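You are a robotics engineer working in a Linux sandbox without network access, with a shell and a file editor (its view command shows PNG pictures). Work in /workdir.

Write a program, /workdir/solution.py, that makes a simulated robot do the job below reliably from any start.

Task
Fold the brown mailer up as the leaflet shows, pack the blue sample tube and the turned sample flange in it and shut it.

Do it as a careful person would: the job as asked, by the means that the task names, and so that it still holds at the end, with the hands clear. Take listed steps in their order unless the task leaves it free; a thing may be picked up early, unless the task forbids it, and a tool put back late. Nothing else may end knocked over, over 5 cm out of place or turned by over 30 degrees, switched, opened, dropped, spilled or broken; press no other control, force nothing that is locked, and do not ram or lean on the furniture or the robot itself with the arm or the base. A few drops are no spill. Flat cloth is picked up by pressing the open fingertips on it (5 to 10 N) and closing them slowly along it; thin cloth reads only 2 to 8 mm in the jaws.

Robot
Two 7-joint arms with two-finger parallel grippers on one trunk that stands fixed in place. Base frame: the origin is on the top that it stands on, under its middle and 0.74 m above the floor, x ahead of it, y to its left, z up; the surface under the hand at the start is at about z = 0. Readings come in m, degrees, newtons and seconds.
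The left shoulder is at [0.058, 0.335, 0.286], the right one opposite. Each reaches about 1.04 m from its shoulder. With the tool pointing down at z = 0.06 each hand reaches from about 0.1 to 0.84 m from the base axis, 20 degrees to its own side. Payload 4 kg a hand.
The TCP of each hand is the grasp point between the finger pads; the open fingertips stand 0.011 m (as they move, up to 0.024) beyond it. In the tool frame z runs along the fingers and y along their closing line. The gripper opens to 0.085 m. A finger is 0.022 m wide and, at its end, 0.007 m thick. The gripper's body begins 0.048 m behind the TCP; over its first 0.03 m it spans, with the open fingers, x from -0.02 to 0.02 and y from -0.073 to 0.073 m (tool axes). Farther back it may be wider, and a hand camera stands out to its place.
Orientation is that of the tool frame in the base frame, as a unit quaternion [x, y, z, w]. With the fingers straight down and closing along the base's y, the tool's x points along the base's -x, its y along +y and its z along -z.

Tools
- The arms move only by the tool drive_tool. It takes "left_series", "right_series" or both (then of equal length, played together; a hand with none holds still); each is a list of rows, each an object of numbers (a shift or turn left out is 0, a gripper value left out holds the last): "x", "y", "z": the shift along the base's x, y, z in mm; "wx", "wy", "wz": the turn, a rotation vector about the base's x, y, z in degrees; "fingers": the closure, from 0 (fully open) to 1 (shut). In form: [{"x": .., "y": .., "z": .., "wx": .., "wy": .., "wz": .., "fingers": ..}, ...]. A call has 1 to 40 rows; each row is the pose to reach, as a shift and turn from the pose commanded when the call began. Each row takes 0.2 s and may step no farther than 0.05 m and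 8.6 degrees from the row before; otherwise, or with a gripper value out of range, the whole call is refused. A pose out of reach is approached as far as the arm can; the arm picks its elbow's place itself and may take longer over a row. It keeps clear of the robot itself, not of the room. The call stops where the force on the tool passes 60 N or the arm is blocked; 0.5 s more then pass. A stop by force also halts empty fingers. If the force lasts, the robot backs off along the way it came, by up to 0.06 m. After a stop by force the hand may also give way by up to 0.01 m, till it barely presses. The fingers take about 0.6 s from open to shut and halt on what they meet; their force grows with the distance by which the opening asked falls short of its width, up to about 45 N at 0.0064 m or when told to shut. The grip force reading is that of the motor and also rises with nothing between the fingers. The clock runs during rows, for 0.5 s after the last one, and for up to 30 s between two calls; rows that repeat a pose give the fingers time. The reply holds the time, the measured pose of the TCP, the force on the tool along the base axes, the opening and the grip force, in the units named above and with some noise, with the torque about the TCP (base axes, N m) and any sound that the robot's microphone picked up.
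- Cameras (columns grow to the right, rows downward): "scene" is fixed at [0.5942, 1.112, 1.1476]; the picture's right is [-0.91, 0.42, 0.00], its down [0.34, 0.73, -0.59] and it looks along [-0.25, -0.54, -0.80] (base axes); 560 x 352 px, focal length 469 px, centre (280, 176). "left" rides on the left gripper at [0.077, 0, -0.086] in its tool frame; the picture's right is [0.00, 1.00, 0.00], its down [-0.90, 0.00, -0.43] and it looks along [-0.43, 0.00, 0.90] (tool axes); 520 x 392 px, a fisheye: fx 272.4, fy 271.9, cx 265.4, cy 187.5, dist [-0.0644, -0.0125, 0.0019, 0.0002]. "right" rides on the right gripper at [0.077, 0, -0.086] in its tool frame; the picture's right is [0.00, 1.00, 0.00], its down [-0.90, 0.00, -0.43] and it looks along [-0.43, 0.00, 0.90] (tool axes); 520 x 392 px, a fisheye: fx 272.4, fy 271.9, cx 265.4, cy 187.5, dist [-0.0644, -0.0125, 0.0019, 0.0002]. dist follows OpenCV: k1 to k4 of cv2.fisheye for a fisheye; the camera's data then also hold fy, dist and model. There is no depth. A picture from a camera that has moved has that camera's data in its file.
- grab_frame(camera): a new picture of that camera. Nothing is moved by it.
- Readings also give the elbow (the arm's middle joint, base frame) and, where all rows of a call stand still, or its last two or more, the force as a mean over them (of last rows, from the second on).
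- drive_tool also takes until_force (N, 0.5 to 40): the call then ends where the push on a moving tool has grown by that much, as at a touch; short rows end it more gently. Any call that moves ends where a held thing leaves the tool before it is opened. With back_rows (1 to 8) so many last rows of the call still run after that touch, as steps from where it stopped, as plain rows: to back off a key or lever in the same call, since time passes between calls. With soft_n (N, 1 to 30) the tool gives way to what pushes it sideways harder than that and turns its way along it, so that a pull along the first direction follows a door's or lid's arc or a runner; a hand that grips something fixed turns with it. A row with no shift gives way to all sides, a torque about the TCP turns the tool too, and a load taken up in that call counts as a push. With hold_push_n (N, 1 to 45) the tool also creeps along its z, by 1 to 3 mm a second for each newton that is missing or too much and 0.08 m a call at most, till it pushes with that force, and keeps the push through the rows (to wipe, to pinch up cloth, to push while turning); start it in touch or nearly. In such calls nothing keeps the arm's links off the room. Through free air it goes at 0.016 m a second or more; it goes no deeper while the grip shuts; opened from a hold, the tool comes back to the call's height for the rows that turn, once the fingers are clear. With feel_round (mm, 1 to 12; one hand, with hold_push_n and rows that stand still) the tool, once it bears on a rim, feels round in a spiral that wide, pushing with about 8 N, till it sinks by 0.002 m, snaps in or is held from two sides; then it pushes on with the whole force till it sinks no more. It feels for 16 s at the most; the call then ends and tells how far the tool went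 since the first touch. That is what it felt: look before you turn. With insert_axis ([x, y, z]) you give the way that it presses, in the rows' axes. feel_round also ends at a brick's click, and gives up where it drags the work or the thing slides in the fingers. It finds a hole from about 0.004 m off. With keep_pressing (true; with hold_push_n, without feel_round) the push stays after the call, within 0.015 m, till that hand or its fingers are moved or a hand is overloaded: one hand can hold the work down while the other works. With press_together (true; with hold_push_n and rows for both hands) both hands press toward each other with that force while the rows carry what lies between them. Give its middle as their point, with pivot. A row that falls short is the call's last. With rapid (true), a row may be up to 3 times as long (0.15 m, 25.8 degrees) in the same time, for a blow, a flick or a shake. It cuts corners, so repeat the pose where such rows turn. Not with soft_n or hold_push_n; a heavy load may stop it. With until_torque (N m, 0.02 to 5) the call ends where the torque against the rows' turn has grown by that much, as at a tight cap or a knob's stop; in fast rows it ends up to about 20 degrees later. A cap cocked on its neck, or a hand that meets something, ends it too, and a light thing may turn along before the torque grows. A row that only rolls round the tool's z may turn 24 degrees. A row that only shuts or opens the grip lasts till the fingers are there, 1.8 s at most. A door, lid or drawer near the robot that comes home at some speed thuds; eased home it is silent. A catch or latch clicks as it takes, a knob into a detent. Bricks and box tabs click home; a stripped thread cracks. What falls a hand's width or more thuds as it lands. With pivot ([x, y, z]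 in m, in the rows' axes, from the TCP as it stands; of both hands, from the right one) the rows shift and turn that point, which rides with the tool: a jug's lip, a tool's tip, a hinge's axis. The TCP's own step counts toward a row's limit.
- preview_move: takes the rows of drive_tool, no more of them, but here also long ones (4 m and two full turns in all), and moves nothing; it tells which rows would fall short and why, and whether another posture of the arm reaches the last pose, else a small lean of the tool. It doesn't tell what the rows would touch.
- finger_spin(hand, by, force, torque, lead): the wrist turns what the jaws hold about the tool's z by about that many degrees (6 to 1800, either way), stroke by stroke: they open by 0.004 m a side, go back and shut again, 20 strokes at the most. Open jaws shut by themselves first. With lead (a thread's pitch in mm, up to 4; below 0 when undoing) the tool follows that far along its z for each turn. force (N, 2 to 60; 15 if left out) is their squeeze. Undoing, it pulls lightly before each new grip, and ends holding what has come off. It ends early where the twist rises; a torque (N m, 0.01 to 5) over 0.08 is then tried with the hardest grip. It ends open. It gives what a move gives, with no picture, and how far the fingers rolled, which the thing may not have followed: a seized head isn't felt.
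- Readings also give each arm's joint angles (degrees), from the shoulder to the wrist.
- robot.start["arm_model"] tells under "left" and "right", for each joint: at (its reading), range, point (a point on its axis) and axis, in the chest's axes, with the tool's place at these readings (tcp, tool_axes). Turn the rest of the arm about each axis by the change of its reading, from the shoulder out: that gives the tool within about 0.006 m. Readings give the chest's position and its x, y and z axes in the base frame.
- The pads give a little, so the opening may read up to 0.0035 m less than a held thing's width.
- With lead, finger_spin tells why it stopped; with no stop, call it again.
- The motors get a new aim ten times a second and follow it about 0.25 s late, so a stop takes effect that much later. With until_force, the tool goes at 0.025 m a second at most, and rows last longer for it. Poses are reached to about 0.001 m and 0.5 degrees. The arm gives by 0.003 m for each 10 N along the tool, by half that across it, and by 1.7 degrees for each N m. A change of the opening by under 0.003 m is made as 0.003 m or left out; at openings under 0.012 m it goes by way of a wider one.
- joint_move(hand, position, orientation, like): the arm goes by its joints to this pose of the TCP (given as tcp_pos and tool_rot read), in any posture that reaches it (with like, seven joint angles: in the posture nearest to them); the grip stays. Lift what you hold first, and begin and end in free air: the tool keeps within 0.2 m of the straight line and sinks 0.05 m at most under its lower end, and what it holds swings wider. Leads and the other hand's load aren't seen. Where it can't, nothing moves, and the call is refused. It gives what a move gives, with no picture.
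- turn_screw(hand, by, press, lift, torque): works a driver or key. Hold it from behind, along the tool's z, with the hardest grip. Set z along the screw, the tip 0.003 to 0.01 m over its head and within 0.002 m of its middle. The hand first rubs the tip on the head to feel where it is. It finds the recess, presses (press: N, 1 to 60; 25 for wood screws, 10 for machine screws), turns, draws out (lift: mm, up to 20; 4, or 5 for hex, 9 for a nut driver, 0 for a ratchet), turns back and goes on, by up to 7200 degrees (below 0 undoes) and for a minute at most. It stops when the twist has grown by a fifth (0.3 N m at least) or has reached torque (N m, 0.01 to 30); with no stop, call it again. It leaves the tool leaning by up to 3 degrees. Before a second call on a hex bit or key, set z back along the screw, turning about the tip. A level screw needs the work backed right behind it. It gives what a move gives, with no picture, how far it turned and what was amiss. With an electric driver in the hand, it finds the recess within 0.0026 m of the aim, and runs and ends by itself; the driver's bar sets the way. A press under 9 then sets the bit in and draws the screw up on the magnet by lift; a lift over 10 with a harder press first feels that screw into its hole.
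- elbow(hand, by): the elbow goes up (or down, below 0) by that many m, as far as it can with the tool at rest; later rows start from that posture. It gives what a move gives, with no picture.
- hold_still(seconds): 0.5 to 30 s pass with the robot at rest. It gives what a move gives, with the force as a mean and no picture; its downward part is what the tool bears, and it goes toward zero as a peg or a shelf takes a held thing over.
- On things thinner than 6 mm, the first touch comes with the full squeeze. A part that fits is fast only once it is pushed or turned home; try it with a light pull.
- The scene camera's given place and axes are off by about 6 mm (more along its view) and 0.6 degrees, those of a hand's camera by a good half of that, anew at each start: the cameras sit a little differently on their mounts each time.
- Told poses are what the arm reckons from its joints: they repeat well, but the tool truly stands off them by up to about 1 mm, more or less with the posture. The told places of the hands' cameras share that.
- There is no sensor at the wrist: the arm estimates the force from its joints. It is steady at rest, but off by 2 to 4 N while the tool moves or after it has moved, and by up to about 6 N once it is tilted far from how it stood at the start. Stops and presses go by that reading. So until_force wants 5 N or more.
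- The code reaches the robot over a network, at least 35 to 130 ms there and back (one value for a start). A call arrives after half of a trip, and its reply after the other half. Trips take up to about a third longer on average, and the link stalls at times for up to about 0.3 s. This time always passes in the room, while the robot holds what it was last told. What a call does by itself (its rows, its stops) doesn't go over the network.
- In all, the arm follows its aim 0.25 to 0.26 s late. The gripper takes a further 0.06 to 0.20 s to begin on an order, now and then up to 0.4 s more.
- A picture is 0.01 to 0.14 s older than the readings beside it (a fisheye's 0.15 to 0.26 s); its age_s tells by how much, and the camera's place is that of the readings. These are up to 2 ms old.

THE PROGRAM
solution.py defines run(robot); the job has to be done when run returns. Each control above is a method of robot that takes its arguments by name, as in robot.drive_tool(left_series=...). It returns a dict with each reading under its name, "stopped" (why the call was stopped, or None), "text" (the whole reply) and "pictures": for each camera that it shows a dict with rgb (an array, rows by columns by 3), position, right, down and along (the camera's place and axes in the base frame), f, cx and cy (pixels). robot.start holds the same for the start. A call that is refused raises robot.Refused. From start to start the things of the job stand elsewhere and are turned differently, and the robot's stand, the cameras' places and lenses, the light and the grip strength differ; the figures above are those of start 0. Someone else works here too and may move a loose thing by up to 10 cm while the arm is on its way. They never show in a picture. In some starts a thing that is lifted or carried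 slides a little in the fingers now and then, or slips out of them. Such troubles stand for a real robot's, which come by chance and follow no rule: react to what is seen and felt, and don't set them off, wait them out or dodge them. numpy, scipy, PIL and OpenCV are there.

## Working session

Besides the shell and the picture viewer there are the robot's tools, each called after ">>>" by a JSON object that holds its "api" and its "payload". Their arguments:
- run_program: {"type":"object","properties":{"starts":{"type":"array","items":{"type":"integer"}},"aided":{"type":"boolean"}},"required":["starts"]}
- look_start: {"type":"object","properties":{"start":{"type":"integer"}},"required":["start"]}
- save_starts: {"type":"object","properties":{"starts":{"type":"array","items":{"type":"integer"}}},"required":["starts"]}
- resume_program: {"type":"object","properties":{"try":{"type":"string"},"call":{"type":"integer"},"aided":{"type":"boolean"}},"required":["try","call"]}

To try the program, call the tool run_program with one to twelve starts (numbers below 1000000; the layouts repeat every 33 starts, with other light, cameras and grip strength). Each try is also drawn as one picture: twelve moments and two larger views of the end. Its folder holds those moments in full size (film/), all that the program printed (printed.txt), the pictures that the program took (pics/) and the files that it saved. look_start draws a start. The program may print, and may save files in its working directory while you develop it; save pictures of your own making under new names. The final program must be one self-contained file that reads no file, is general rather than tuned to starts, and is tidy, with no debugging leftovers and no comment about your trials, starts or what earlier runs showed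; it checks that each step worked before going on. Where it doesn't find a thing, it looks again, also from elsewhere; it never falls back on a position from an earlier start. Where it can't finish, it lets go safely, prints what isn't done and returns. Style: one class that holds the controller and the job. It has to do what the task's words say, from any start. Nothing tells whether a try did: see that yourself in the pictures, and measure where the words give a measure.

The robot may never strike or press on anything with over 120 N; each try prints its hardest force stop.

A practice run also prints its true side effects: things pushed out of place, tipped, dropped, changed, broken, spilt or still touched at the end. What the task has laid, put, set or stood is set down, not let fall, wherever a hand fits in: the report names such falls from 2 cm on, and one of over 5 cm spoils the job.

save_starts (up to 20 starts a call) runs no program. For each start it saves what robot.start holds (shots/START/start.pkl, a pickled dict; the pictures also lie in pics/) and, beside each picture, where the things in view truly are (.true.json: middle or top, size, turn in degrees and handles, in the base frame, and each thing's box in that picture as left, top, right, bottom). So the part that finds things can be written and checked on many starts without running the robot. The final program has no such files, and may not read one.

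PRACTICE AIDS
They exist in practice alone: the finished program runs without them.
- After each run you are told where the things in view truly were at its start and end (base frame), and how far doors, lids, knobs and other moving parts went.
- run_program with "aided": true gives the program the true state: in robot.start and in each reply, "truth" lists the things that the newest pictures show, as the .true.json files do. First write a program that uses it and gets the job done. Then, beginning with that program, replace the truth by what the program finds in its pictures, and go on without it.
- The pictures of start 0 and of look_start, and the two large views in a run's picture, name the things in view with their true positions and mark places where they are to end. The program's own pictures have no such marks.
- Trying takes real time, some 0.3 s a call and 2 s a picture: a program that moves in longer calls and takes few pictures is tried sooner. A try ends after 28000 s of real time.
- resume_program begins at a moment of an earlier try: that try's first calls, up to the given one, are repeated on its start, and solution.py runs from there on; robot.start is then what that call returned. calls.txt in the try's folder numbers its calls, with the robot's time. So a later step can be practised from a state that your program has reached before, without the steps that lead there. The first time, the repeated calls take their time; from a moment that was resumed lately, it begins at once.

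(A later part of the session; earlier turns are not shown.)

```bash
cd /workdir && cat src/f_items.py src/g_see.py
```

```text
    # ---- The things to pack

    @staticmethod
    def item_grip(name, lean):
        """The key, in a thing's own frame, at which the fingers hold it across its middle."""
        rot = attitude((1, 0), (lean, 0))
        return Key(np.array([-0.18 * lean, 0, 2 + 11 * abs(rot[2, 0])]), rot, ITEM_WIDTHS[name], 10)

    def grip_slack(self, hand, name, key, poses, spare):
        """Slack for holding a thing at many poses, with the fingers some mm wider than it.

        A thing may lie close to the trunk, so the safety margin round the arm may be used up for it.
        """
        position, rot = tool_pose(poses, key)
        positions = position + np.array([0.0, 0.07])[:, None, None] * UP
        rots = np.array([rot, rot])
        slack = self.reach(hand, positions, rots, key.gap + spare)[1]
        return np.minimum(self.joints(hand, positions, rots)[1], np.maximum(slack, 0.0075 + slack / 4)).min(0)

    def open_slack(self, name, key, poses, spare):
        """Clearance of the open hand at a thing from the standing card and from the other thing."""
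        position, rot = tool_pose(poses, key)
        centres, radii = hand_balls(key.gap + spare)
        balls = position[:, None] + centres @ np.swapaxes(rot, -1, -2)
        return (self.near_distance(name, balls) - radii).min(-1) + 0.008

    def near_distance(self, name, points):
        """Distance of points from the standing card and from the thing that is not the named one."""
        cloud = np.vstack([placed(self.pose, card_points(self.shape, 6)), 9 * UP])
        others = {other: pose for other, pose in self.items.items() if other != name}
        return np.minimum(cKDTree(cloud[cloud[:, 2] > 0.008]).query(points)[0], self.item_distance(points, others))

    def best_transfer(self, name, targets, costs):
        """(hand, key, pose as gripped, target) for taking a thing to one of some poses, or None."""
        turns = np.arange(0, 360, 180 if name == "tube" else 10)
        starts = self.items[name] + np.outer(np.radians(turns), UP)
        best = (np.inf, None)
        for lean in (0, 12, -12, 25, -25, 40, -40, 50, -50):
            key = self.item_grip(name, lean)
            room = self.open_slack(name, key, starts, SPARE)
            target_room = self.open_slack(name, key, targets, 8)
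            for hand in HANDS:
                first = self.risk(np.minimum(self.grip_slack(hand, name, key, starts, SPARE), 2 * room + 0.008))
                last = self.risk(np.minimum(self.grip_slack(hand, name, key, targets, 8), 2 * target_room)) + costs
                cost = first.min() + last.min() + 0.5 * abs(lean)
                if cost < best[0]:
                    best = (cost, (hand, key, starts[first.argmin()], targets[last.argmin()]))
        return best[1]

    def transfer(self, name, hand, key, start, target):
        """Pick a thing up and set it down at a pose."""
        spare = key._replace(gap=key.gap + SPARE)
        self.approach(hand, [raised(spare, 70), spare], start[None], start)
        if self.has_moved(name, start, self.grab(hand)):
            self.refind(name, start)
            raise Failed(f"the {name} is not where it was")
        self.travel(hand, *tool_pose(start, raised(spare, 35)), spare.gap)
        position, rot = tool_pose(start, key)
        self.drive({hand: [(*tool_pose(start, spare), spare.gap, 0.01), (position, rot, key.gap + 4, 0.006)]})
        self.move(hand, gap=key.gap - 8)
        half, radius = ITEM_SIZES[name]
        body = np.outer(np.linspace(-half, half, 5), [1, 0, 0]) + 0.01 * UP
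        self.load = hand, (placed(start, body) - position) @ rot, np.full(5, radius)
        del self.items[name]
        try:
            self.move(hand, position + 0.012 * UP, pace=0.006)
            self.check_load(hand, name)
            self.move(hand, position + self.headroom(start) / 1000 * UP, pace=0.02)
            self.set_down(hand, name, key, target)
        except Failed:
            if not self.attempt_return(hand, name, key, start):
                self.load = None
                self.back_off()
                self.refind(name, np.r_[self.aim[hand][0][:2], start[2]])
            raise

    def attempt_return(self, hand, name, key, pose):
        """Put a thing that is still in the fingers back where it was; False if it is not."""
        try:
            self.check_load(hand, name)
            self.set_down(hand, name, key, pose)
            return True
        except Failed:
            return False

    def check_load(self, hand, name):
        if abs(self.opening(hand) - ITEM_WIDTHS[name] + 1) > 5:
            raise Failed(f"the {name} is not in the fingers")

    def in_mailer(self, pose):
        return (np.abs(local(self.pose, pose * [1, 1, 0])[:2]) < [0.09, 0.055]).all()

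    def headroom(self, pose):
        """How many mm a thing is lifted over a pose before it is carried."""
        return 85 if self.in_mailer(pose) else 30

    def set_down(self, hand, name, key, target):
        position, rot = tool_pose(target, key)
        position = position + self.in_mailer(target) * CARD / 1000 * UP
        self.approach(hand, [raised(key._replace(gap=self.gap[hand]), self.headroom(target)), key], target[None], target)
        self.check_load(hand, name)
        self.move(hand, position + 0.012 * UP, pace=0.015)
        self.check_load(hand, name)
        self.move(hand, position - 0.0015 * UP, pace=0.004)
        self.items[name], self.load = target, None
        self.move(hand, gap=key.gap + 8)
        self.move(hand, self.aim[hand][0] + 0.09 * UP, pace=0.02)
        self.move(hand, gap=OPEN)
        self.refind(name, target)

    def free_spots(self, name, swept):
        """Poses on the table where a thing can wait, and the cost of each: less away from the mailer's way."""
        spots = self.grid.reshape(*GRID, 3)[:, :, ::3].reshape(-1, 3)
        middles = spots * [1, 1, 0]
        others = {other: pose for other, pose in self.items.items() if other != name}
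        reach = sum(ITEM_SIZES[name])
        room = np.minimum.reduce([self.table_margin(middles), self.room_distance(middles) - 0.02,
                                  self.trunk_distance(middles) - 0.03, self.item_distance(middles, others) - 0.03]) - reach
        nearness = np.full(len(spots), np.inf)
        for poses, footprint in [(self.pose[None], self.footprint([self.shape]))] + swept:
            cloud = np.vstack(placed(poses, np.pad(footprint.data[::3], ((0, 0), (0, 1)))))
            distance = cKDTree(cloud).query(middles, distance_upper_bound=0.2)[0] - reach
            room = np.minimum(room, distance - 0.01) if nearness[0] == np.inf else room
            nearness = np.minimum(nearness, np.minimum(distance, 0.2))
        good = (room > 0.03) & (nearness > min(0.04, nearness[room > 0.03].max(initial=0) - 0.01))
        costs = (60 * np.linalg.norm(spots[:, :2] - self.items[name][:2], axis=1)
                 + 400 * np.maximum(0.12 - nearness, 0) + 400 * np.maximum(0.08 - room, 0))
        return spots[good], costs[good]

    def put_aside(self, name, swept):
        """Set a thing down on a free spot of the table that the mailer will not come near."""
        choice = self.best_transfer(name, *self.free_spots(name, swept))
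        if choice is None:
            raise Failed(f"no hand can take the {name} out of the way")
        self.transfer(name, *choice)

    def put_in(self, name):
        """Lay the tube aslant in one half of the mailer, or the flange beside it. A thing that no hand
        can take there is first laid where the other hand reaches it."""
        if name == "tube":
            places = np.array([(0.028 * side, 0, np.radians(slant + flip))
                               for side in (1, -1) for slant in (35, -35) for flip in (0, 180)])
        else:
            places = lattice((0.032, 0.024, 0), (0.004, 0.004, 1))
            places = np.vstack([places + np.pi / 2 * UP, places - np.pi / 2 * UP])
        targets = composed(self.pose, places)
        half, radius = ITEM_SIZES[name]
        room = self.near_distance(name, placed(targets, np.outer([-half, 0, half], [1, 0, 0]) + 0.01 * UP)).min(-1) - radius
        choice = self.best_transfer(name, targets, self.risk(3 * room + 0.003))
        if choice is None:
            spots, costs = self.free_spots(name, [])
            choice = self.best_transfer(name, spots, costs + 400 * np.linalg.norm(spots[:, :2] - self.pose[:2], axis=1))
        if choice is None:
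            raise Failed(f"no hand can take the {name} to the mailer")
        self.transfer(name, *choice)
    # ---- Pictures

    def robot_balls(self, hands=HANDS):
        """Spheres that cover arms, their columns and the mast."""
        posts = [(x, y, z, 0.058) for x, y, top in self.shoulder.values() for z in np.linspace(0.03, top + 0.03, 9)]
        posts += [(-0.015, 0, z, 0.035) for z in np.arange(0.1, 0.4, 0.03)] + [(0.005, 0, z, 0.06) for z in (0.03, 0.08)]
        arms = [self.present_balls(hand) for hand in hands]
        return (np.vstack([centres for centres, _ in arms] + [np.array(posts)[:, :3]]),
                np.concatenate([radii + 0.006 for _, radii in arms] + [np.array(posts)[:, 3]]))

    def view(self, camera, picture):
        """A picture with maps of what its pixels look like: 1 for yes, -1 for no, 0 where the robot is in the way.

        Colours count relative to the table's dark mat, which takes out the camera's cast and gain.
        """
        view = self.remounted({**picture, "camera": camera, "told": told_place(picture)}, self.mounts)
        directions = rays(view, 4)
        seen = ~hidden(view["position"], directions @ view["axes"].T, *self.robot_balls()) & (directions[..., 2] > 0.5)
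        seen = cv2.resize(seen.astype(np.float32), view["rgb"].shape[1::-1]) > 0.9
        colour = cv2.GaussianBlur(view["rgb"].astype(np.float32), (0, 0), 0.7) + 2
        warmth, light = np.log(colour[..., 0] / colour[..., 2]), np.log(colour.mean(-1))
        ahead = np.zeros_like(seen)
        pixels = project(view, lattice((0.3, 0.5, 0), (0.004, 0.004, 1)) + [0.3, 0.1, 0])
        ahead[tuple(np.clip(pixels[:, ::-1], 0, np.array(seen.shape) - 1).astype(int).T)] = True
        ahead &= seen
        dark = ahead & (light < np.percentile(light[ahead], 25) + 0.3)
        warmth -= self.casts.setdefault(camera, np.median(warmth[dark]))
        neutral = seen & (np.abs(warmth) < 0.15)
        light -= np.percentile(light[neutral & ahead if (neutral & ahead).sum() > 300 else neutral], 35)
        mat = np.minimum((0.2 - np.abs(warmth)) / 0.06, (0.55 - np.abs(light + 0.1)) / 0.12)
        relief = cv2.morphologyEx(cv2.GaussianBlur(light, (0, 0), 0.9), cv2.MORPH_GRADIENT, np.ones((5, 5)))
        card = np.minimum((warmth - 0.34) / 0.08, (light + 0.9) / 0.2)
        maps = {"mat": mat, "plain": np.minimum(mat, (0.2 - relief) / 0.05), "card": card,
                "ground": np.maximum(mat, card), "blue": (-0.35 - warmth) / 0.15,
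                "pale": np.minimum((light - 0.4) / 0.15, (0.3 - np.abs(warmth)) / 0.08)}
        return {**view, "seen": seen.astype(np.float32), "colour": np.moveaxis(colour, -1, 0),
                **{kind: np.clip(maps[kind], -1, 1) * seen for kind in maps}}

    @staticmethod
    def remounted(view, mounts):
        """The view with its camera shifted and turned in its own axes from where it is told to be."""
        (position, axes), mount = view["told"], mounts[view["camera"]]
        return {**view, "position": position + axes @ mount[:3] / 1000, "axes": axes @ turn(mount[3:6], 1)}

    def grab(self, camera):
        return self.view(camera, self.robot.grab_frame(camera=camera)["pictures"][camera])

    def look(self, points, earlier=(), hands=HANDS):
        """A view from where a hand's camera shows some points best, and not as earlier views did.

        It comes in a list, which is empty if no camera can show them.
        """
        points = points[np.linspace(0, len(points) - 1, min(len(points), 70)).astype(int)]
        targets = [points.mean(0)] + list(points[self.random.choice(len(points), 5 * (np.ptp(points[:, :2], axis=0).max() > 0.7))])
        rots = np.array([attitude(heading(roll), lean * heading(side)) for roll in range(0, 360, 30)
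                         for lean in (0, 20, 35) for side in range(0, 360, 45 if lean else 360)])
        options = {}
        for hand in hands:
            offset, axes = self.eye[hand]
            gaze = rots @ axes @ GAZE
            places = np.vstack([target - distance * gaze for target in targets for distance in (0.24, 0.32, 0.42, 0.52)])
            turned = np.resize(rots, (len(places), 3, 3))
            costs = self.travel_costs(hand, places - turned @ offset, turned)
            places, turned, costs = (part[np.isfinite(costs)] for part in (places, turned, costs))
            sight = points - places[:, None]
            x, y, z = np.moveaxis(sight @ turned @ axes, -1, 0)
            shown = (np.abs(x) < z) & (y > -0.65 * z) & (y < 0.07 * z)
            for part in np.array_split(np.arange(len(places)), 1 + len(places) // 500):
                shown[part] &= ~hidden(places[part], unit(sight[part]), *self.robot_balls([OTHER[hand]]))
            gain = (shown / (0.3 + np.linalg.norm(sight, axis=-1))).mean(-1)
            for view in earlier:
                alike = np.einsum("nij,ij->n", turned @ axes, view["axes"]) / 3
                gain *= (1 - 0.6 * np.exp(8 * (turned @ axes @ GAZE @ (view["axes"] @ GAZE) - 1))) * (
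                    1 - 0.3 * np.maximum(alike, 0) * (view["camera"] == hand))
            costs[gain < 0.02] = np.inf
            options[hand] = (places - turned @ offset, turned, 0.05 * costs - np.log(gain + 1e-3))
        for hand in sorted(options, key=lambda hand: options[hand][2].min(initial=np.inf)):
            if self.travel_to_best(hand, *options[hand], OPEN):
                return [self.grab(hand)]
        return []

    # ---- Finding things

    @staticmethod
    def evidence(views, kind, points):
        """How much points look like a kind of surface in the views that show them, from -1 to 1."""
        total = count = 0.0
        for view in views:
            pixels = project(view, points)
            total, count = total + sampled(view[kind], pixels), count + sampled(view["seen"], pixels)
        return total / np.maximum(count, 1)

    def search(self, views, template, middle, spans, step, rounds=3):
        """The pose near a middle at which a template of (kind, points, weight) fits best, and its score."""
        size = max(np.linalg.norm(points[:, :2], axis=1).max() for _, points, _ in template)
        spans = np.array(spans, float)
        for _ in range(rounds):
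            steps = np.array([step, step, step / size])
            poses = composed(np.array(middle, float), lattice(spans, steps))
            low, high = poses[:, :2].min(0) - size - step, poses[:, :2].max(0) + size + step
            scores = np.zeros(len(poses))
            for kind, points, weight in template:
                if len(poses) < 1000:
                    scores += weight * self.evidence(views, kind, placed(poses, points)).mean(-1)
                    continue
                levels, layer = np.unique(np.round(points[:, 2] / step), return_inverse=True)
                x, y, z = np.meshgrid(*map(np.arange, low, high, (step / 2, step / 2)), levels * step, indexing="ij")
                field = self.evidence(views, kind, np.stack([x, y, z], axis=-1))
                for part in np.array_split(np.arange(len(poses)), 1 + len(poses) // 4000):
                    cells = ((placed(poses[part], points)[..., :2] - low) / (step / 2) + 0.5).astype(int)
                    scores[part] += weight * field[cells[..., 0], cells[..., 1], layer].mean(-1)
            middle, spans, step = poses[scores.argmax()], np.minimum(spans, 1.3 * steps), step / 2.5
        return middle, scores.max() / sum(abs(weight) for _, _, weight in template)

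    def find_table(self, views):
        """The table's dark top stands out from the floor along its near edge and at its ends."""
        def edge(outset):
            points = box_rim(0.4 + outset, 0.7 + outset, 0, 0.04)
            return points[points[:, 0] < 0.1]
        template = [("mat", np.vstack([edge(-0.01), edge(-0.04)]), 1), ("mat", np.vstack([edge(0.01), edge(0.04)]), -1),
                    ("mat", lattice((0.3, 0.6, 0), (0.1, 0.1, 1)), 0.3)]
        return self.search(views, template, (0.35, 0.05, 0), (0.3, 0.5, np.radians(70)), 0.03, 4)

    def find_leaflet(self, views):
        """The leaflet leans on a stand on the far half of the table and has a pale margin."""
        def on_sheet(grow):
            along, up, _ = box_rim(0.21 + grow, 0.1485 + grow, 0, 0.025).T
            return np.column_stack([along, 0.453 * (up + 0.1485) - 0.0965, np.maximum(0.891 * (up + 0.1485), 0)])
        beside = on_sheet(0.014)
        template = [("pale", on_sheet(-0.007), 1), ("pale", beside[beside[:, 2] < 0.12], -0.7)]
        return self.search(views, template, composed(self.table, np.array([0.2, 0, -np.pi / 2])),
                           (0.45, 0.16, np.radians(30)), 0.014)

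    def find_mailer(self, views, near=None):
        """Search all the table for the flat blank, or the mailer in its present shape round a pose."""
        points = card_points(self.shape, 24)
        template = [("card", points, 1)]
        if near is not None:
            return self.search(views, template, near, (0.13, 0.13, np.radians(45)), 0.014)
        rim = card_points({}, 15, filled=False) * [1.1, 1.1, 1] - [0, 0.008, 0]
        rim = rim[cKDTree(card_points({}, 6)).query(rim)[0] > 0.01]
        return self.search(views, template + [("card", rim, -0.5)], self.table, (0.4, 0.66, np.pi), 0.025, 4)

    def find_item(self, views, name, near=None, span=0.13):
        """Search for the tube, blue with a white label, or the shiny flange with its dark bore."""
        if name == "tube":
            ends = lattice((0.003, 0.006, 0), (0.003, 0.003, 1)) + [0.05, 0, 0.018]
            template = [("blue", np.vstack([ends, ends * [-1, 1, 1]]), 1),
                        ("pale", lattice((0.03, 0.003, 0), (0.005, 0.003, 1)) + 0.019 * UP, 0.7),
                        ("ground", box_rim(0.054, 0.008, 0.017, 0.005), -0.7), ("ground", box_rim(0.062, 0.018, 0.01, 0.008), 0.7)]
        else:
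            template = [("pale", np.vstack([circle(0.0235, 0.012), circle(0.019, 0.012), circle(0.011, 0.018)]), 1),
                        ("pale", circle(0.006, 0.018), -0.3), ("pale", circle(0.028, 0.012), -0.5),
                        ("ground", circle(0.024, 0.012), -0.5), ("ground", np.vstack([circle(0.03, 0.012), circle(0.036, 0.012)]), 0.7)]
        turns = np.pi / 2 * (name == "tube")
        if near is None:
            return self.search(views, template, self.table, (0.39, 0.69, turns), 0.008)
        return self.search(views, template, near, (span, span, turns), 0.005)
```

```bash
cd /workdir && cat src/h_find.py src/i_fit.py dev.py xr.py x.py ev.py t20.py
```

```text
    def survey(self):
        """Look at all of the table, calibrate the cameras on the blank and find everything."""
        views = [self.view(camera, picture) for camera, picture in self.robot.start["pictures"].items()]
        self.table = self.find_table(views)[0]
        self.leaflet = self.find_leaflet(views)[0]
        for hand in HANDS:
            self.move(hand, np.maximum(self.aim[hand][0], [-9, -9, 0.33]))
            self.straighten(hand)
        cells = placed(self.table, lattice((0.3, 0.66, 0), (0.03, 0.03, 1)))
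        cells = cells[(self.room_distance(cells) > 0.02) & (self.trunk_distance(cells) > 0.03)]
        for _ in range(5):
            unseen = cells[~self.shown(views, cells, 0.003)]
            if len(unseen) > 0.03 * len(cells):
                views += self.look(unseen)
        views.append(self.grab("scene"))
        self.table = self.find_table(views)[0]
        self.leaflet = self.find_leaflet(views)[0]
        self.pose, score = self.find_mailer(views)
        if score < 0.4:
            raise Failed("the mailer is not to be found")
        close = []
        for hand in HANDS * 3:
            close += self.look(placed(self.pose, card_points({}, 20, filled=False)), close, [hand])
        close.append(self.grab("scene"))
        self.pose = self.fit(close, self.find_mailer(close, self.pose)[0], self.shape, {}).pose
        views = [self.remounted(view, self.mounts) for view in views + close]
        self.leaflet = self.find_leaflet(views)[0]
        for name in ITEM_SIZES:
            self.refind(name, self.find_item(views, name)[0])
        self.map_clutter(views)

    @staticmethod
    def shown(views, points, grain):
        """Which points some view shows with pixels no coarser than a length."""
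        return np.any([(sampled(view["seen"], project(view, points)) > 0.9)
                       & (np.linalg.norm(points - view["position"], axis=-1) < grain * view["f"]) for view in views], axis=0)

    def map_clutter(self, views):
        """Keep away from wherever no view shows the bare mat, unless it is something known that is there."""
        points = placed(self.table, TABLE_CELLS)
        bare = np.max([sampled(view["plain"], project(view, points)) * self.shown([view], points, 0.0035)
                       for view in views], axis=0) > 0.2
        known = np.minimum.reduce([
            cKDTree(placed(self.pose, card_points({}, 8))).query(points)[0], self.item_distance(points),
            self.room_distance(points), self.trunk_distance(points) - 0.04, self.table_margin(points) - 0.01]) < 0.03
        blobs, _ = ndimage.label(ndimage.binary_closing(~bare & ~known))
        taken = (blobs > 0) & (np.bincount(blobs.ravel())[blobs] > 3)
        if taken.any():
            self.clutter = ndimage.distance_transform_edt(~taken) / 100

    def refind(self, name, near, views=()):
        """Measure a thing that should be near a pose from close by; look further and further till it is found."""
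        views = list(views)
        for span in (0.03, 0.03, 0.13, 0.13, None, None, None, None):
            if views:
                pose, score = self.find_item(views, name, near if span else None, span)
                near = pose if score > 0.4 else near
                if score > 0.5 and self.shown(views, pose[None] * [1, 1, 0], 0.0017)[0]:
                    self.items[name] = pose
                    return
            around = placed(near, lattice((span or 0.3, span or 0.3, 0), [(span or 0.3) / 4] * 3))
            views += self.look(around[self.table_margin(around) > -0.03], views)
        raise Failed(f"the {name} is not to be found")

    def has_moved(self, name, pose, view):
        """Whether a view fails to show a thing to pack where it is thought to be."""
        found, score = self.find_item([view], name, pose, 0.03)
        error = found - pose
        error[2] = wrap(2 * error[2]) / 2 * (name == "tube")
        return score < 0.3 or np.linalg.norm(error * [1, 1, 0.05]) > 0.011

    def glance(self, hand):
        """Make sure, with a hand's camera, that the mailer has not been moved."""
        views = [self.grab(hand)]
        pose, _, score = self.align(views, self.pose, self.shape)
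        if (np.linalg.norm((pose - self.pose) * [1, 1, 0.15]) > 0.012
                and score - self.likeness(views, self.pose, self.shape) > 3000):
            raise Failed("the mailer is not where it was")

    def measure(self, views, pose, shapes):
        """Fit the mailer near a pose to some views. It may have any of some shapes, most likely the first."""
        worked = [name for name in FOLDED if len({shape[name] for shape in shapes}) > 1]
        shape = max(shapes, key=lambda shape: self.likeness(views, pose, shape) + 150 * (shape is shapes[0]))
        pose, shape, _ = self.align(views, pose, shape, worked)
        return self.fit(views, pose, shape, {name: 15 if name in worked else 3 for name in FOLDED
                                             if name in worked or shape[name]})

    def locate(self, creases=()):
        pass
    # ---- Measuring the mailer

    @staticmethod
    def rims(pose, shape):
        """World points round all panels, on the card's two faces."""
        frames = panel_frames(shape)
        return placed(pose, np.concatenate(
            [RIMS[name] @ frames[name][0].T + frames[name][1] for name in PANELS], axis=1) / 1000)

    @staticmethod
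    def cover(view, pixels, scale=1):
        """The part of a picture that panels cover whose rims lie at some pixels."""
        mask = np.zeros(np.multiply(view["seen"].shape, scale), np.uint8)
        corners = np.round(((pixels + 0.5) * scale - 0.5) * 16).astype(np.int32)
        for rim in np.split(corners, RIM_ENDS[:-1], axis=1):
            for face in (*rim, rim.sum(0) // 2):
                cv2.fillPoly(mask, [face], 1, shift=4)
        return mask

    def contour(self, view, rims, reach):
        """Match the outline of the model with the edge of the card in a view, within some pixels.

        Returns the (face, index) of the rim points, their normals, where along those the edge is, and
        how many points were tried.
        """
        pixels = project(view, rims)
        middle = pixels.mean(0)
        normals = unit((middle[RIM_NEXT] - middle[RIM_LAST]) @ [[0, 1], [-1, 0]] + 1e-9)
        mask = self.cover(view, pixels, 3)
        found = []
        for normal in (normals, -normals):
            face = ((pixels[1] - pixels[0]) * normal).sum(-1) > 0
            outer = pixels[face.astype(int), np.arange(len(face))]
            line = outer[:, None] + np.array([-1.0, 0.8, 2.0, 3.5])[:, None] * normal[:, None]
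            good = (((sampled(mask, line * 3 + 1) > 0) == [True, False, False, False]).all(-1)
                    & (sampled(view["seen"], line) > 0.9).all(-1) & RIM_SMOOTH)
            found.append((face[good].astype(int), np.flatnonzero(good), normal[good], outer[good]))
        face, index, normal, outer = map(np.concatenate, zip(*found))
        steps = np.arange(-reach - 3, reach + 3.1, 0.5)
        line = outer[:, None] + steps[:, None] * normal[:, None]
        card = sampled(view["card"], line)
        change = np.linalg.norm([np.gradient(sampled(layer, line), axis=1) for layer in view["colour"]], axis=0)
        fits = np.minimum(card[:, :-12], -card[:, 12:]) > 0.2
        peak = (fits * change[:, 6:-6] * np.exp(-(steps[6:-6] / reach) ** 2)).argmax(-1) + 6
        rows, window = np.arange(len(peak))[:, None], peak[:, None] + np.arange(-3, 4)
        offset = (change[rows, window] ** 2 * steps[window]).sum(-1) / ((change[rows, window] ** 2).sum(-1) + 1e-9)
        good = fits.any(-1)
        return (face[good], index[good]), normal[good], ((outer * normal).sum(-1) + offset)[good], len(good)

    def likeness(self, views, pose, shape):
        """How many pixels of card the model covers in some views, less those of other things."""
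        rims = self.rims(pose, shape)
        return sum(float((view["card"] * self.cover(view, project(view, rims))).sum()) for view in views)

    def align(self, views, pose, shape, creases=()):
        """Shift the model and bend some creases, in ever smaller steps, as long as it covers the card better."""
        best = self.likeness(views, pose, shape)
        for size in (12, 6, 3):
            for _ in range(8):
                before = best
                for step in (size, -size):
                    for shift, bent in [(axis, None) for axis in np.diag([0.001, 0.001, 0.005])] + [(np.zeros(3), name) for name in creases]:
                        trial = composed(pose, step * shift), {**shape, **({bent: shape[bent] + 2 * step} if bent else {})}
                        score = self.likeness(views, *trial)
                        if score > best + 12 * size:
                            best, (pose, shape) = score, trial
                if best == before:
                    break
        return pose, shape, best

    def fit(self, views, pose, shape, spreads):
        """Fit the mailer's pose and crease angles, each within its spread, to its outline in some views.

        The mounts of the cameras are fitted along, and each view may be off by a pixel or so of its own.
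        """
        start = np.concatenate([pose * 1000, [shape[name] for name in spreads], *self.mounts.values(), np.zeros(2 * len(views))])
        cuts = np.cumsum([3, len(spreads), len(self.mount_spread)])
        prior = linalg.block_diag(np.diag(np.r_[50, 50, 200, list(spreads.values())] ** -2.0),
                                  np.linalg.inv(self.mount_spread), np.eye(2 * len(views)) / SH ** 2)

        def unpack(values):
            place, angles, mounts, shifts = np.split(values, cuts)
            return (place / 1000, {**shape, **dict(zip(spreads, angles))},
                    dict(zip(self.mounts, mounts.reshape(3, -1))), shifts.reshape(-1, 2))

        def misses(values):
            *state, mounts, shifts = unpack(values)
            rims = self.rims(*state)
            return np.concatenate([
                ((project(self.remounted(view, mounts), rims[index]) + shift) * normal).sum(-1) + mounts[view["camera"]][6] - edge
                for view, shift, (index, normal, edge, _) in zip(views, shifts, matches)])

        values = start.copy()
        for reach in (14, 10, 7, 5, 4, 3, 3):
            *state, mounts, _ = unpack(values)
            matches = [self.contour(self.remounted(view, mounts), self.rims(*state), reach) for view in views]
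            miss = misses(values)
            slopes = np.column_stack([(misses(values + 0.1 * step) - miss) / 0.1 for step in np.eye(len(values))])
            step = np.zeros(len(values))
            for _ in range(4):
                weight = TR / (1 + ((miss + slopes @ step) / (0.25 * reach)) ** 2)
                spread = np.linalg.inv(slopes.T * weight @ slopes + prior)
                step = spread @ (prior @ (start - values) - slopes.T @ (weight * miss))
            values += step
        pose, shape, mounts, _ = unpack(values)
        share = (np.abs(misses(values)) < 1.5).sum() / (1 + sum(match[3] for match in matches))
        if share > 0.85:
            self.mounts, self.mount_spread = mounts, spread[cuts[1]:cuts[2], cuts[1]:cuts[2]]
        doubt = np.sqrt(np.diag(spread))
        return Fit(pose, shape, share, np.linalg.norm(doubt[:3] * [1, 1, 0.15]), dict(zip(spreads, doubt[3:])))
import pickle, time
np.set_printoptions(precision=3,suppress=True,linewidth=200)
SHORT={'front wall':'front','back wall':'back','lid':'lid','tuck flap':'tuck','left front ear':'front ear-','right front ear':'front ear+','left back ear':'back ear-','right back ear':'back ear+','left outer wall':'outer-','left wall top':'top-','left inner wall':'inner-','right outer wall':'outer+','right wall top':'top+','right inner wall':'inner+','left lid wing':'wing-','right lid wing':'wing+'}
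ABBR=lambda k:''.join(w[0] for w in k.rstrip('+-').split())+(k[-1] if k[-1] in '+-' else '') if k not in('tuck','lid') else k
L=lambda v:','.join(str(int(x)) for x in np.round(v))
class Dev(MailerJob):
    def __init__(s,robot,table=(0.35,-0.05,0.)):
        if 'arm_model' not in robot.start:
            robot.start['arm_model']=ARM_MODEL
        if 'pictures' not in robot.start or not all(h in robot.start['pictures'] for h in HANDS):
            robot.start['pictures']={h:robot.grab_frame(camera=h)['pictures'][h] for h in HANDS}
        super().__init__(robot); s.th={}; s.note(robot.start); s.table=np.array(table); s.ncall=0; s.trace=False; s.said=[]
        for h in HANDS: s.gap[h]=min(OPEN,max(0,s.opening(h)))
    def note(s,rep):
        for t in rep.get('truth') or []: s.th[t['name']]=t
    def call(s,control,**kw):
        r=super().call(control,**kw); s.note(r); s.ncall+=1
        with open('log.txt','a') as f:
            f.write(f"{s.ncall} {control} t{r['clock']} {[ (k,len(v)) for k,v in kw.items() if k.endswith('series')]} stop={r['stopped']}\n")
            for h in HANDS:
                if (h+'_series' in kw or h==s.holder) and 'brown mailer' in s.th:
                    P=s.tpose('brown mailer'); p,R=s.measured(h); B=spin(P[2])
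                    f.write(f"    {h[0]} tip {L(local(P,p+R[:,2]*tip_reach(max(0,s.opening(h)))/1000)*1000)} z{L(R[:,2]@B*100)} F{L(s.force(h)@B)} op{s.opening(h):.1f} ff{r[h+'_finger_force']:.0f} q{L(r[h+'_joint angles'])}\n")
            if 'brown mailer' in s.th: f.write('    '+s.state()+'\n')
        extra=[l for l in r['text'].splitlines() if any(w in l.lower() for w in('click','thud','sound','crack','stopped')) and 'stops so far' not in l]
        if extra: s.log('   !!',' | '.join(extra)[:160])
        return r
    def tpose(s,n): t=s.th[n]; return np.array([*t['centre'][:2],np.radians(t['yaw'])])
    def angles(s): return {v:s.th['brown mailer '+k]['now'] for k,v in SHORT.items() if 'brown mailer '+k in s.th}
    def sync(s):
        s.pose=s.tpose('brown mailer')
        if 'leaflet' in s.th: s.leaflet=s.tpose('leaflet')
    def state(s):
        m=s.th['brown mailer']
        return f"[{m['centre'][0]:.3f} {m['centre'][1]:.3f} {m['centre'][2]:.3f} {m['yaw']} t{m.get('tilt')}] "+' '.join(f"{ABBR(k)}={v:.0f}" for k,v in s.angles().items() if abs(v)>=2 or k[:3] in('out','top','inn') and s.trace)
    def tip(s,h):
        p,R=s.measured(h); return local(s.pose,p+R[:,2]*tip_reach(max(0,s.opening(h)))/1000)*1000
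    def say(s,h,txt=''):
        now=s.state().split(); new=[w for w in now if w not in s.said]; s.said=now
        s.log('     ',txt,L(s.tip(h)),'op%.0f/%.0f'%(s.opening(h),s.reading[h+'_finger_force']),'F',L(s.force(h)@spin(s.pose[2])),'H%.0f'%s.force(OTHER[h])[2],' '.join(new))
    def snap(s,cam='scene'):
        r=s.robot.grab_frame(camera=cam); s.note(r); s.ncall+=1; return r['pictures'][cam]
ARM_MODEL={'left': {'at': [7.13, 23.69, -30.42, 92.24, 12.74, 67.53, 139.65], 'range': [[-175.0, 175.0], [-126.0, 126.0], [-175.0, 175.0], [2.0, 145.0], [-175.0, 175.0], [-117.0, 117.0], [-175.0, 175.0]], 'point': [[0.06, 0.33, -0.1283], [0.0607, 0.3353, 0.0], [0.1453, 0.3312, 0.1927], [0.2256, 0.3156, 0.3866], [0.3688, 0.1859, 0.3083], [0.4434, 0.1224, 0.2678], [0.4433, 0.1223, 0.1004]], 'axis': [[0.0, 0.0, -1.0], [0.1241, 0.9923, 0.0], [0.3987, -0.0499, 0.9157], [0.5671, 0.7981, -0.2034], [0.7046, -0.598, -0.382], [0.6472, 0.7623, 0.0003], [0.0004, 0.0001, -1.0]], 'slides': [False, False, False, False, False, False, False], 'tcp': [0.4434, 0.1223, -0.0417], 'tool_axes': [[-1.0, -0.0004, -0.0004], [-0.0004, 1.0, 0.0001], [0.0004, 0.0001, -1.0]]}, 'right': {'at': [121.11, -31.62, 74.22, 100.91, 30.32, 88.72, 129.78], 'range': [[-175.0, 175.0], [-126.0, 126.0], [-175.0, 175.0], [2.0, 145.0], [-175.0, 175.0], [-117.0, 117.0], [-175.0, 175.0]], 'point': [[0.06, -0.33, -0.1283], [0.0646, -0.3272, 0.0], [0.1271, -0.4184, 0.1792], [0.1799, -0.5092, 0.3616], [0.3091, -0.3456, 0.3604], [0.3768, -0.2641, 0.3581], [0.3768, -0.2639, 0.1907]], 'axis': [[0.0, 0.0, 1.0], [-0.8561, -0.5167, 0.0], [-0.2709, 0.4488, -0.8516], [-0.6563, 0.5611, 0.5045], [-0.6402, -0.7679, 0.0212], [-0.7681, 0.6403, -0.0003], [-0.001, -0.0007, 1.0]], 'slides': [False, False, False, False, False, False, False], 'tcp':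 [0.377, -0.2638, 0.0486], 'tool_axes': [[-1.0, 0.0006, -0.001], [0.0006, 1.0, 0.0007], [0.001, 0.0007, -1.0]]}}
def _setup(s,i,holding=None):
    s.table=np.array(TABLES[i%33]); s.clutter=np.maximum(np.linalg.norm(TABLE_CELLS-[0.19,0.56,0],axis=-1)-0.04,0)
    s.leaflet=np.array(LEAFLETS[i%33]); s.snap('scene'); s.items={k:s.tpose(n) for k,n in NAMES.items() if n in s.th}
    s.sync(); s.shape.update(s.angles())
Dev.setup=_setup
TABLES=[[0.384, 0.224, -0.775], [0.347, -0.153, 0.003], [0.355, 0.032, -0.012], [0.343, -0.255, 0.017], [0.338, 0.147, -0.014], [0.377, 0.157, -0.768], [0.432, 0.217, -0.79], [0.352, 0.185, -0.024], [0.443, 0.211, -0.775], [0.428, 0.195, -0.785], [0.427, 0.218, -0.773], [0.305, 0.095, 0.017], [0.411, 0.207, -0.797], [0.29, 0.185, 0.0], [0.372, 0.174, -0.789], [0.352, -0.155, 0.002], [0.348, -0.056, -0.002], [0.361, 0.05, 0.0], [0.342, 0.145, -0.799], [0.365, 0.131, -0.778], [0.357, -0.06, -0.002], [0.354, 0.238, -0.001], [0.347, 0.203, -0.795], [0.305, 0.288, -0.003], [0.349, 0.159, -0.008], [0.369, 0.257, -0.856], [0.35, 0.045, -0.001], [0.43, 0.207, -0.774], [0.351, 0.141, -0.779], [0.338, 0.17, 0.0], [0.37, 0.219, -0.792], [0.355, 0.2, -0.78], [0.425, 0.201, -0.785]]
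LEAFLETS=[[0.466, 0.038, -2.478], [0.565, -0.238, -1.71], [0.585, 0.046, -1.571], [0.544, -0.367, -1.553], [0.519, 0.226, -1.414], [0.455, 0.012, -2.513], [0.573, 0.048, -2.478], [0.557, 0.105, -1.745], [0.522, 0.038, -2.548], [0.474, 0.02, -2.601], [0.638, 0.164, -2.094], [0.481, 0.181, -1.466], [0.603, 0.093, -2.269], [0.528, 0.255, -1.588], [0.554, 0.056, -2.531], [0.544, -0.269, -1.658], [0.524, -0.037, -1.518], [0.554, -0.062, -1.763], [0.531, 0.041, -2.391], [0.42, -0.088, -2.321], [0.579, -0.062, -1.518], [0.569, 0.25, -1.571], [0.471, 0.03, -2.234], [0.485, 0.178, -1.484], [0.569, 0.15, -1.571], [0.52, 0.047, -2.356], [0.581, 0.068, -1.553], [0.593, 0.103, -2.234], [0.585, 0.055, -2.391], [0.583, 0.262, -1.518], [0.634, 0.189, -2.409], [0.495, 0.041, -2.304], [0.595, 0.081, -2.217]]
def _locate(s,creases=()):
    s.tag='locate %d '%s.ncall+','.join(creases); V=[]
    for _ in range(2): V+=s.look(placed(s.pose,card_points(s.shape,20,False)),V)
    if creases:
        F=panel_frames(s.shape); V+=s.look(placed(s.pose,np.vstack([panel_points(n,15,False)@F[n][0].T+F[n][1] for n in creases])/1000),V)
    s.grab('scene'); s.tag=None
    old=s.pose.copy(); s.sync(); s.shape={**s.shape,**s.angles()}; d=s.pose-old
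    s.log('  at',L(np.r_[d[:2]@spin(old[2])[:2,:2]*1000,np.degrees(wrap(d[2]))]),s.changes())
Dev.locate=_locate
def _log(s,*a):
    with open('steps.txt','a') as f: print(s.ncall,f"t{s.reading['clock']:.0f}",*a,file=f)
Dev.log=_log
def _changes(s):
    a=s.angles(); old=s.__dict__.setdefault('told',{}); new={k:v for k,v in a.items() if abs(v-old.get(k,0))>=4}; old.update(new)
    return ' '.join(f"{ABBR(k)}={v:.0f}" for k,v in new.items())
Dev.changes=_changes
def _glance(s,hand):
    s.tag='glance'; s.grab(hand); s.tag=None
    d=s.tpose('brown mailer')-s.pose
    if np.linalg.norm(d[:2])>0.006: raise Failed('the mailer has moved '+L(d[:2]*1000))
Dev.glance=_glance
def _stroke(s,hand,keys):
    if not s.trace or len(keys)<3: return MailerJob.stroke(s,hand,keys)
    drive=s.drive; n=[0,0]
    def one(ways,**o):
        if len(ways)>1 or n[1]: return drive(ways,**o)
        for h,w in ways.items():
            for g in w:
                n[1]=1; ok=drive({h:[g]},**o); n[0]+=1; n[1]=0
                s.say(h,f"k{n[0]}{np.round(local(s.pose,g[0]+g[1][:,2]*tip_reach(g[2])/1000)*1000).astype(int).tolist()}".replace(' ',''))
                if not ok: return False
        return True
    s.drive=one
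    try: MailerJob.stroke(s,hand,keys)
    finally: del s.drive
Dev.stroke=_stroke
NAMES={'tube':'blue sample tube','flange':'turned sample flange'}
def _refind(s,name,near,views=()):
    s.tag='refind '+name; msg=''
    try:
        MailerJob.refind(s,name,near,views); d=s.items[name]-s.tpose(NAMES[name]); msg=L(np.r_[d[:2]*1000,np.degrees(wrap(2*d[2]))/2*(name=='tube')])
    except Failed: msg='LOST'
    s.tag=None; s.log('  refind',name,msg); s.items[name]=s.tpose(NAMES[name])
Dev.refind=_refind
def _push(s,h,k,i,w,t): s.log('push' if i is not None else 'rub',h,L(k.tip),len(w),w[-1]); return MailerJob.push(s,h,k,i,w,t)
def _lead(s,w): s.log('lead',w[-1]); return MailerJob.lead(s,w)
def _transfer(s,n,h,k,a,t): s.log('transfer',n,h,L(k.rot[:,2]*100),a,t); return MailerJob.transfer(s,n,h,k,a,t)
def _perform(s,f,w,k,h):
    s.log(f.name.upper(),w,s.pose,'slack %.3f'%s.fold_slack(f,s.pose[None])[0][0],'k',L(k[0].tip),'hold',L(h.tip),L(h.rot[:,0]*100),L(h.rot[:,2]*100)); return MailerJob.perform(s,f,w,k,h)
Dev.push,Dev.lead,Dev.transfer,Dev.perform=_push,_lead,_transfer,_perform
def _attempt(s,action,*a):
    try: action(*a); return True
    except Failed as e:
        s.log('TROUBLE',e,s.reading['stopped']); s.back_off(); return False
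Dev.attempt=_attempt
def _view(s,camera,picture):
    n=s.__dict__['nview']=s.__dict__.get('nview',0)+1
    rec={'camera':camera,'picture':{**picture,'rgb':cv2.imencode('.png',picture['rgb'])[1]},'reading':{k:v for k,v in s.reading.items() if k not in('pictures','truth','text','arm_model')},'gap':dict(s.gap),'truth':dict(s.th),'tag':s.__dict__.get('tag'),'pose':s.pose,'shape':dict(s.shape),'call':s.ncall,'items':dict(s.items)}
    pickle.dump(rec,open(f'view{n:03d}.pkl','wb'))
    return MailerJob.view(s,camera,picture)
Dev.view=_view
def _grab(s,camera): return s.view(camera,s.snap(camera))
Dev.grab=_grab
import os,resource,traceback
def resume(robot,i,trace=True):
    j=Dev(robot); j.setup(i); j.trace=trace; return j
def one(j,fold):
    (slack,),(choice,)=j.fold_slack(fold,j.pose[None]); print(fold.name,'slack %.3f'%slack)
    j.attempt(j.perform,fold,*choice); j.snap(); j.sync(); j.shape.update(j.angles()); print(j.state())
def go(robot,i,first,last,trace=True):
    j=resume(robot,i,trace); makers=j.fold_makers(); folds=[]; flat=dict.fromkeys(FOLDED,0.)
    for m in makers: folds.append(m(folds[-1].shapes[-1] if folds else flat))
    j.chart(folds)
    try:
        for n in range(first,min(last,14)): j.make_fold(n,makers[n])
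        if last>14:
            j.bring(14,j.lid_fold(j.shape))
            for name in ITEM_SIZES: j.pack(name)
            j.items={}; j.make_fold(14,j.lid_fold)
    except Failed as e: j.log('GAVE UP',e)
    j.snap(); j.log('END',j.state())
def run(robot):
    j=resume(robot,5); M=j.fold_makers()
    one(j,M[7](j.shape)); one(j,M[8](j.shape))
from rec import *
import os
def load(folder):
    r=Rec(folder); j=r.j; f=folder+'/cal.pkl'
    V=r.views('survey'); close=V[-7:]; P=tpose(close[-1]['rec']['truth'],'brown mailer')
    F=j.fit(close,j.find_mailer(close,P)[0],j.shape,{}); r.cal=(F.pose-P)*[1000,1000,57.3],F.share
    ev=[]
    for k,x in enumerate(r.recs):
        t=x['tag'] or ''
        if t.startswith('locate'):
            if not ev or ev[-1][0]!=t: ev.append((t,[]))
            ev[-1][1].append(k)
    r.events=ev; return r
def overlay(j,v,pose,shape,col=(0,255,0),im=None):
    im=bgr(v) if im is None else im
    px=project(v,j.rims(pose,shape)).mean(0)
    for p in np.split(px,RIM_ENDS[:-1]): cv2.polylines(im,[np.round(p*16).astype(np.int32)],True,col,1,cv2.LINE_AA,4)
    return im
def cardmap(v): return cv2.cvtColor(((v['card']+1)*127).astype(np.uint8),cv2.COLOR_GRAY2BGR)
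if __name__=='__main__':
    for f in sys.argv[1:]: load(f)
from ev import *
from dev_names import *
def chain(s,verbose=True):
    r=load(f'runs/058_start{s}'); j=r.j; M=j.fold_makers(); est=dict.fromkeys(FOLDED,0.); rows=[]
    key={'front':0,'back':2,'front ear+':3,'front ear-':4,'back ear+':5,'back ear-':6,'outer-,top-':7,'outer-,top-,inner-':8,'outer+,top+':9,'outer+,top+,inner+':10,'wing+':11,'wing-':12,'lid,tuck':14}
    m0={k:v.copy() for k,v in j.mounts.items()}; E=[]
    for t,ks in r.events:
        V=[r.view(k) for k in ks]; rec=V[-1]['rec']; th=rec['truth']; cre=t.split(' ',2)[2]
        shapes=[est]
        if cre:
            n=key.get(cre, 13 if est['back']>40 else 1); f=M[n](est); shapes=[f.shapes[-1],*f.shapes[:-1]]
            if n in(7,9): m='+' if n==9 else '-'; shapes[0]={**shapes[0],'outer'+m:50,'top'+m:40}
        t0=time.process_time(); F=j.measure(V,rec['pose'],shapes); dt=time.process_time()-t0; est=F.shape
        P=tpose(th,'brown mailer'); T=tshape(th); e=np.r_[(F.pose-P)[:2]@spin(P[2])[:2,:2]*1000,np.degrees(wrap(F.pose[2]-P[2]))]; E.append(e)
        bad=' '.join(f"{ABBR(k)}={est[k]:.0f}/{T[k]:.0f}~{F.doubts.get(k,0):.0f}" for k in T if abs(est[k]-T[k])>(3.5 if k in('front','back','lid') else 9 if k[:3] not in('top','inn') else 25))
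        if verbose and (bad or np.abs(e).max()>2 or F.share<0.85): print(f"{s} {ks[0]:3d} {cre[:14]:14s} e{e[0]:5.1f}{e[1]:5.1f}{e[2]:5.1f} sh{F.share:.2f} d{F.doubt:.1f} {dt:.0f}s {bad}",flush=True)
    E=np.array(E); print(s,'rms',np.sqrt((E**2).mean(0)),'max',np.abs(E).max(0))
    if verbose>1: print(m0,j.mounts)
for s in sys.argv[2:]: chain(s,int(sys.argv[1]))
```

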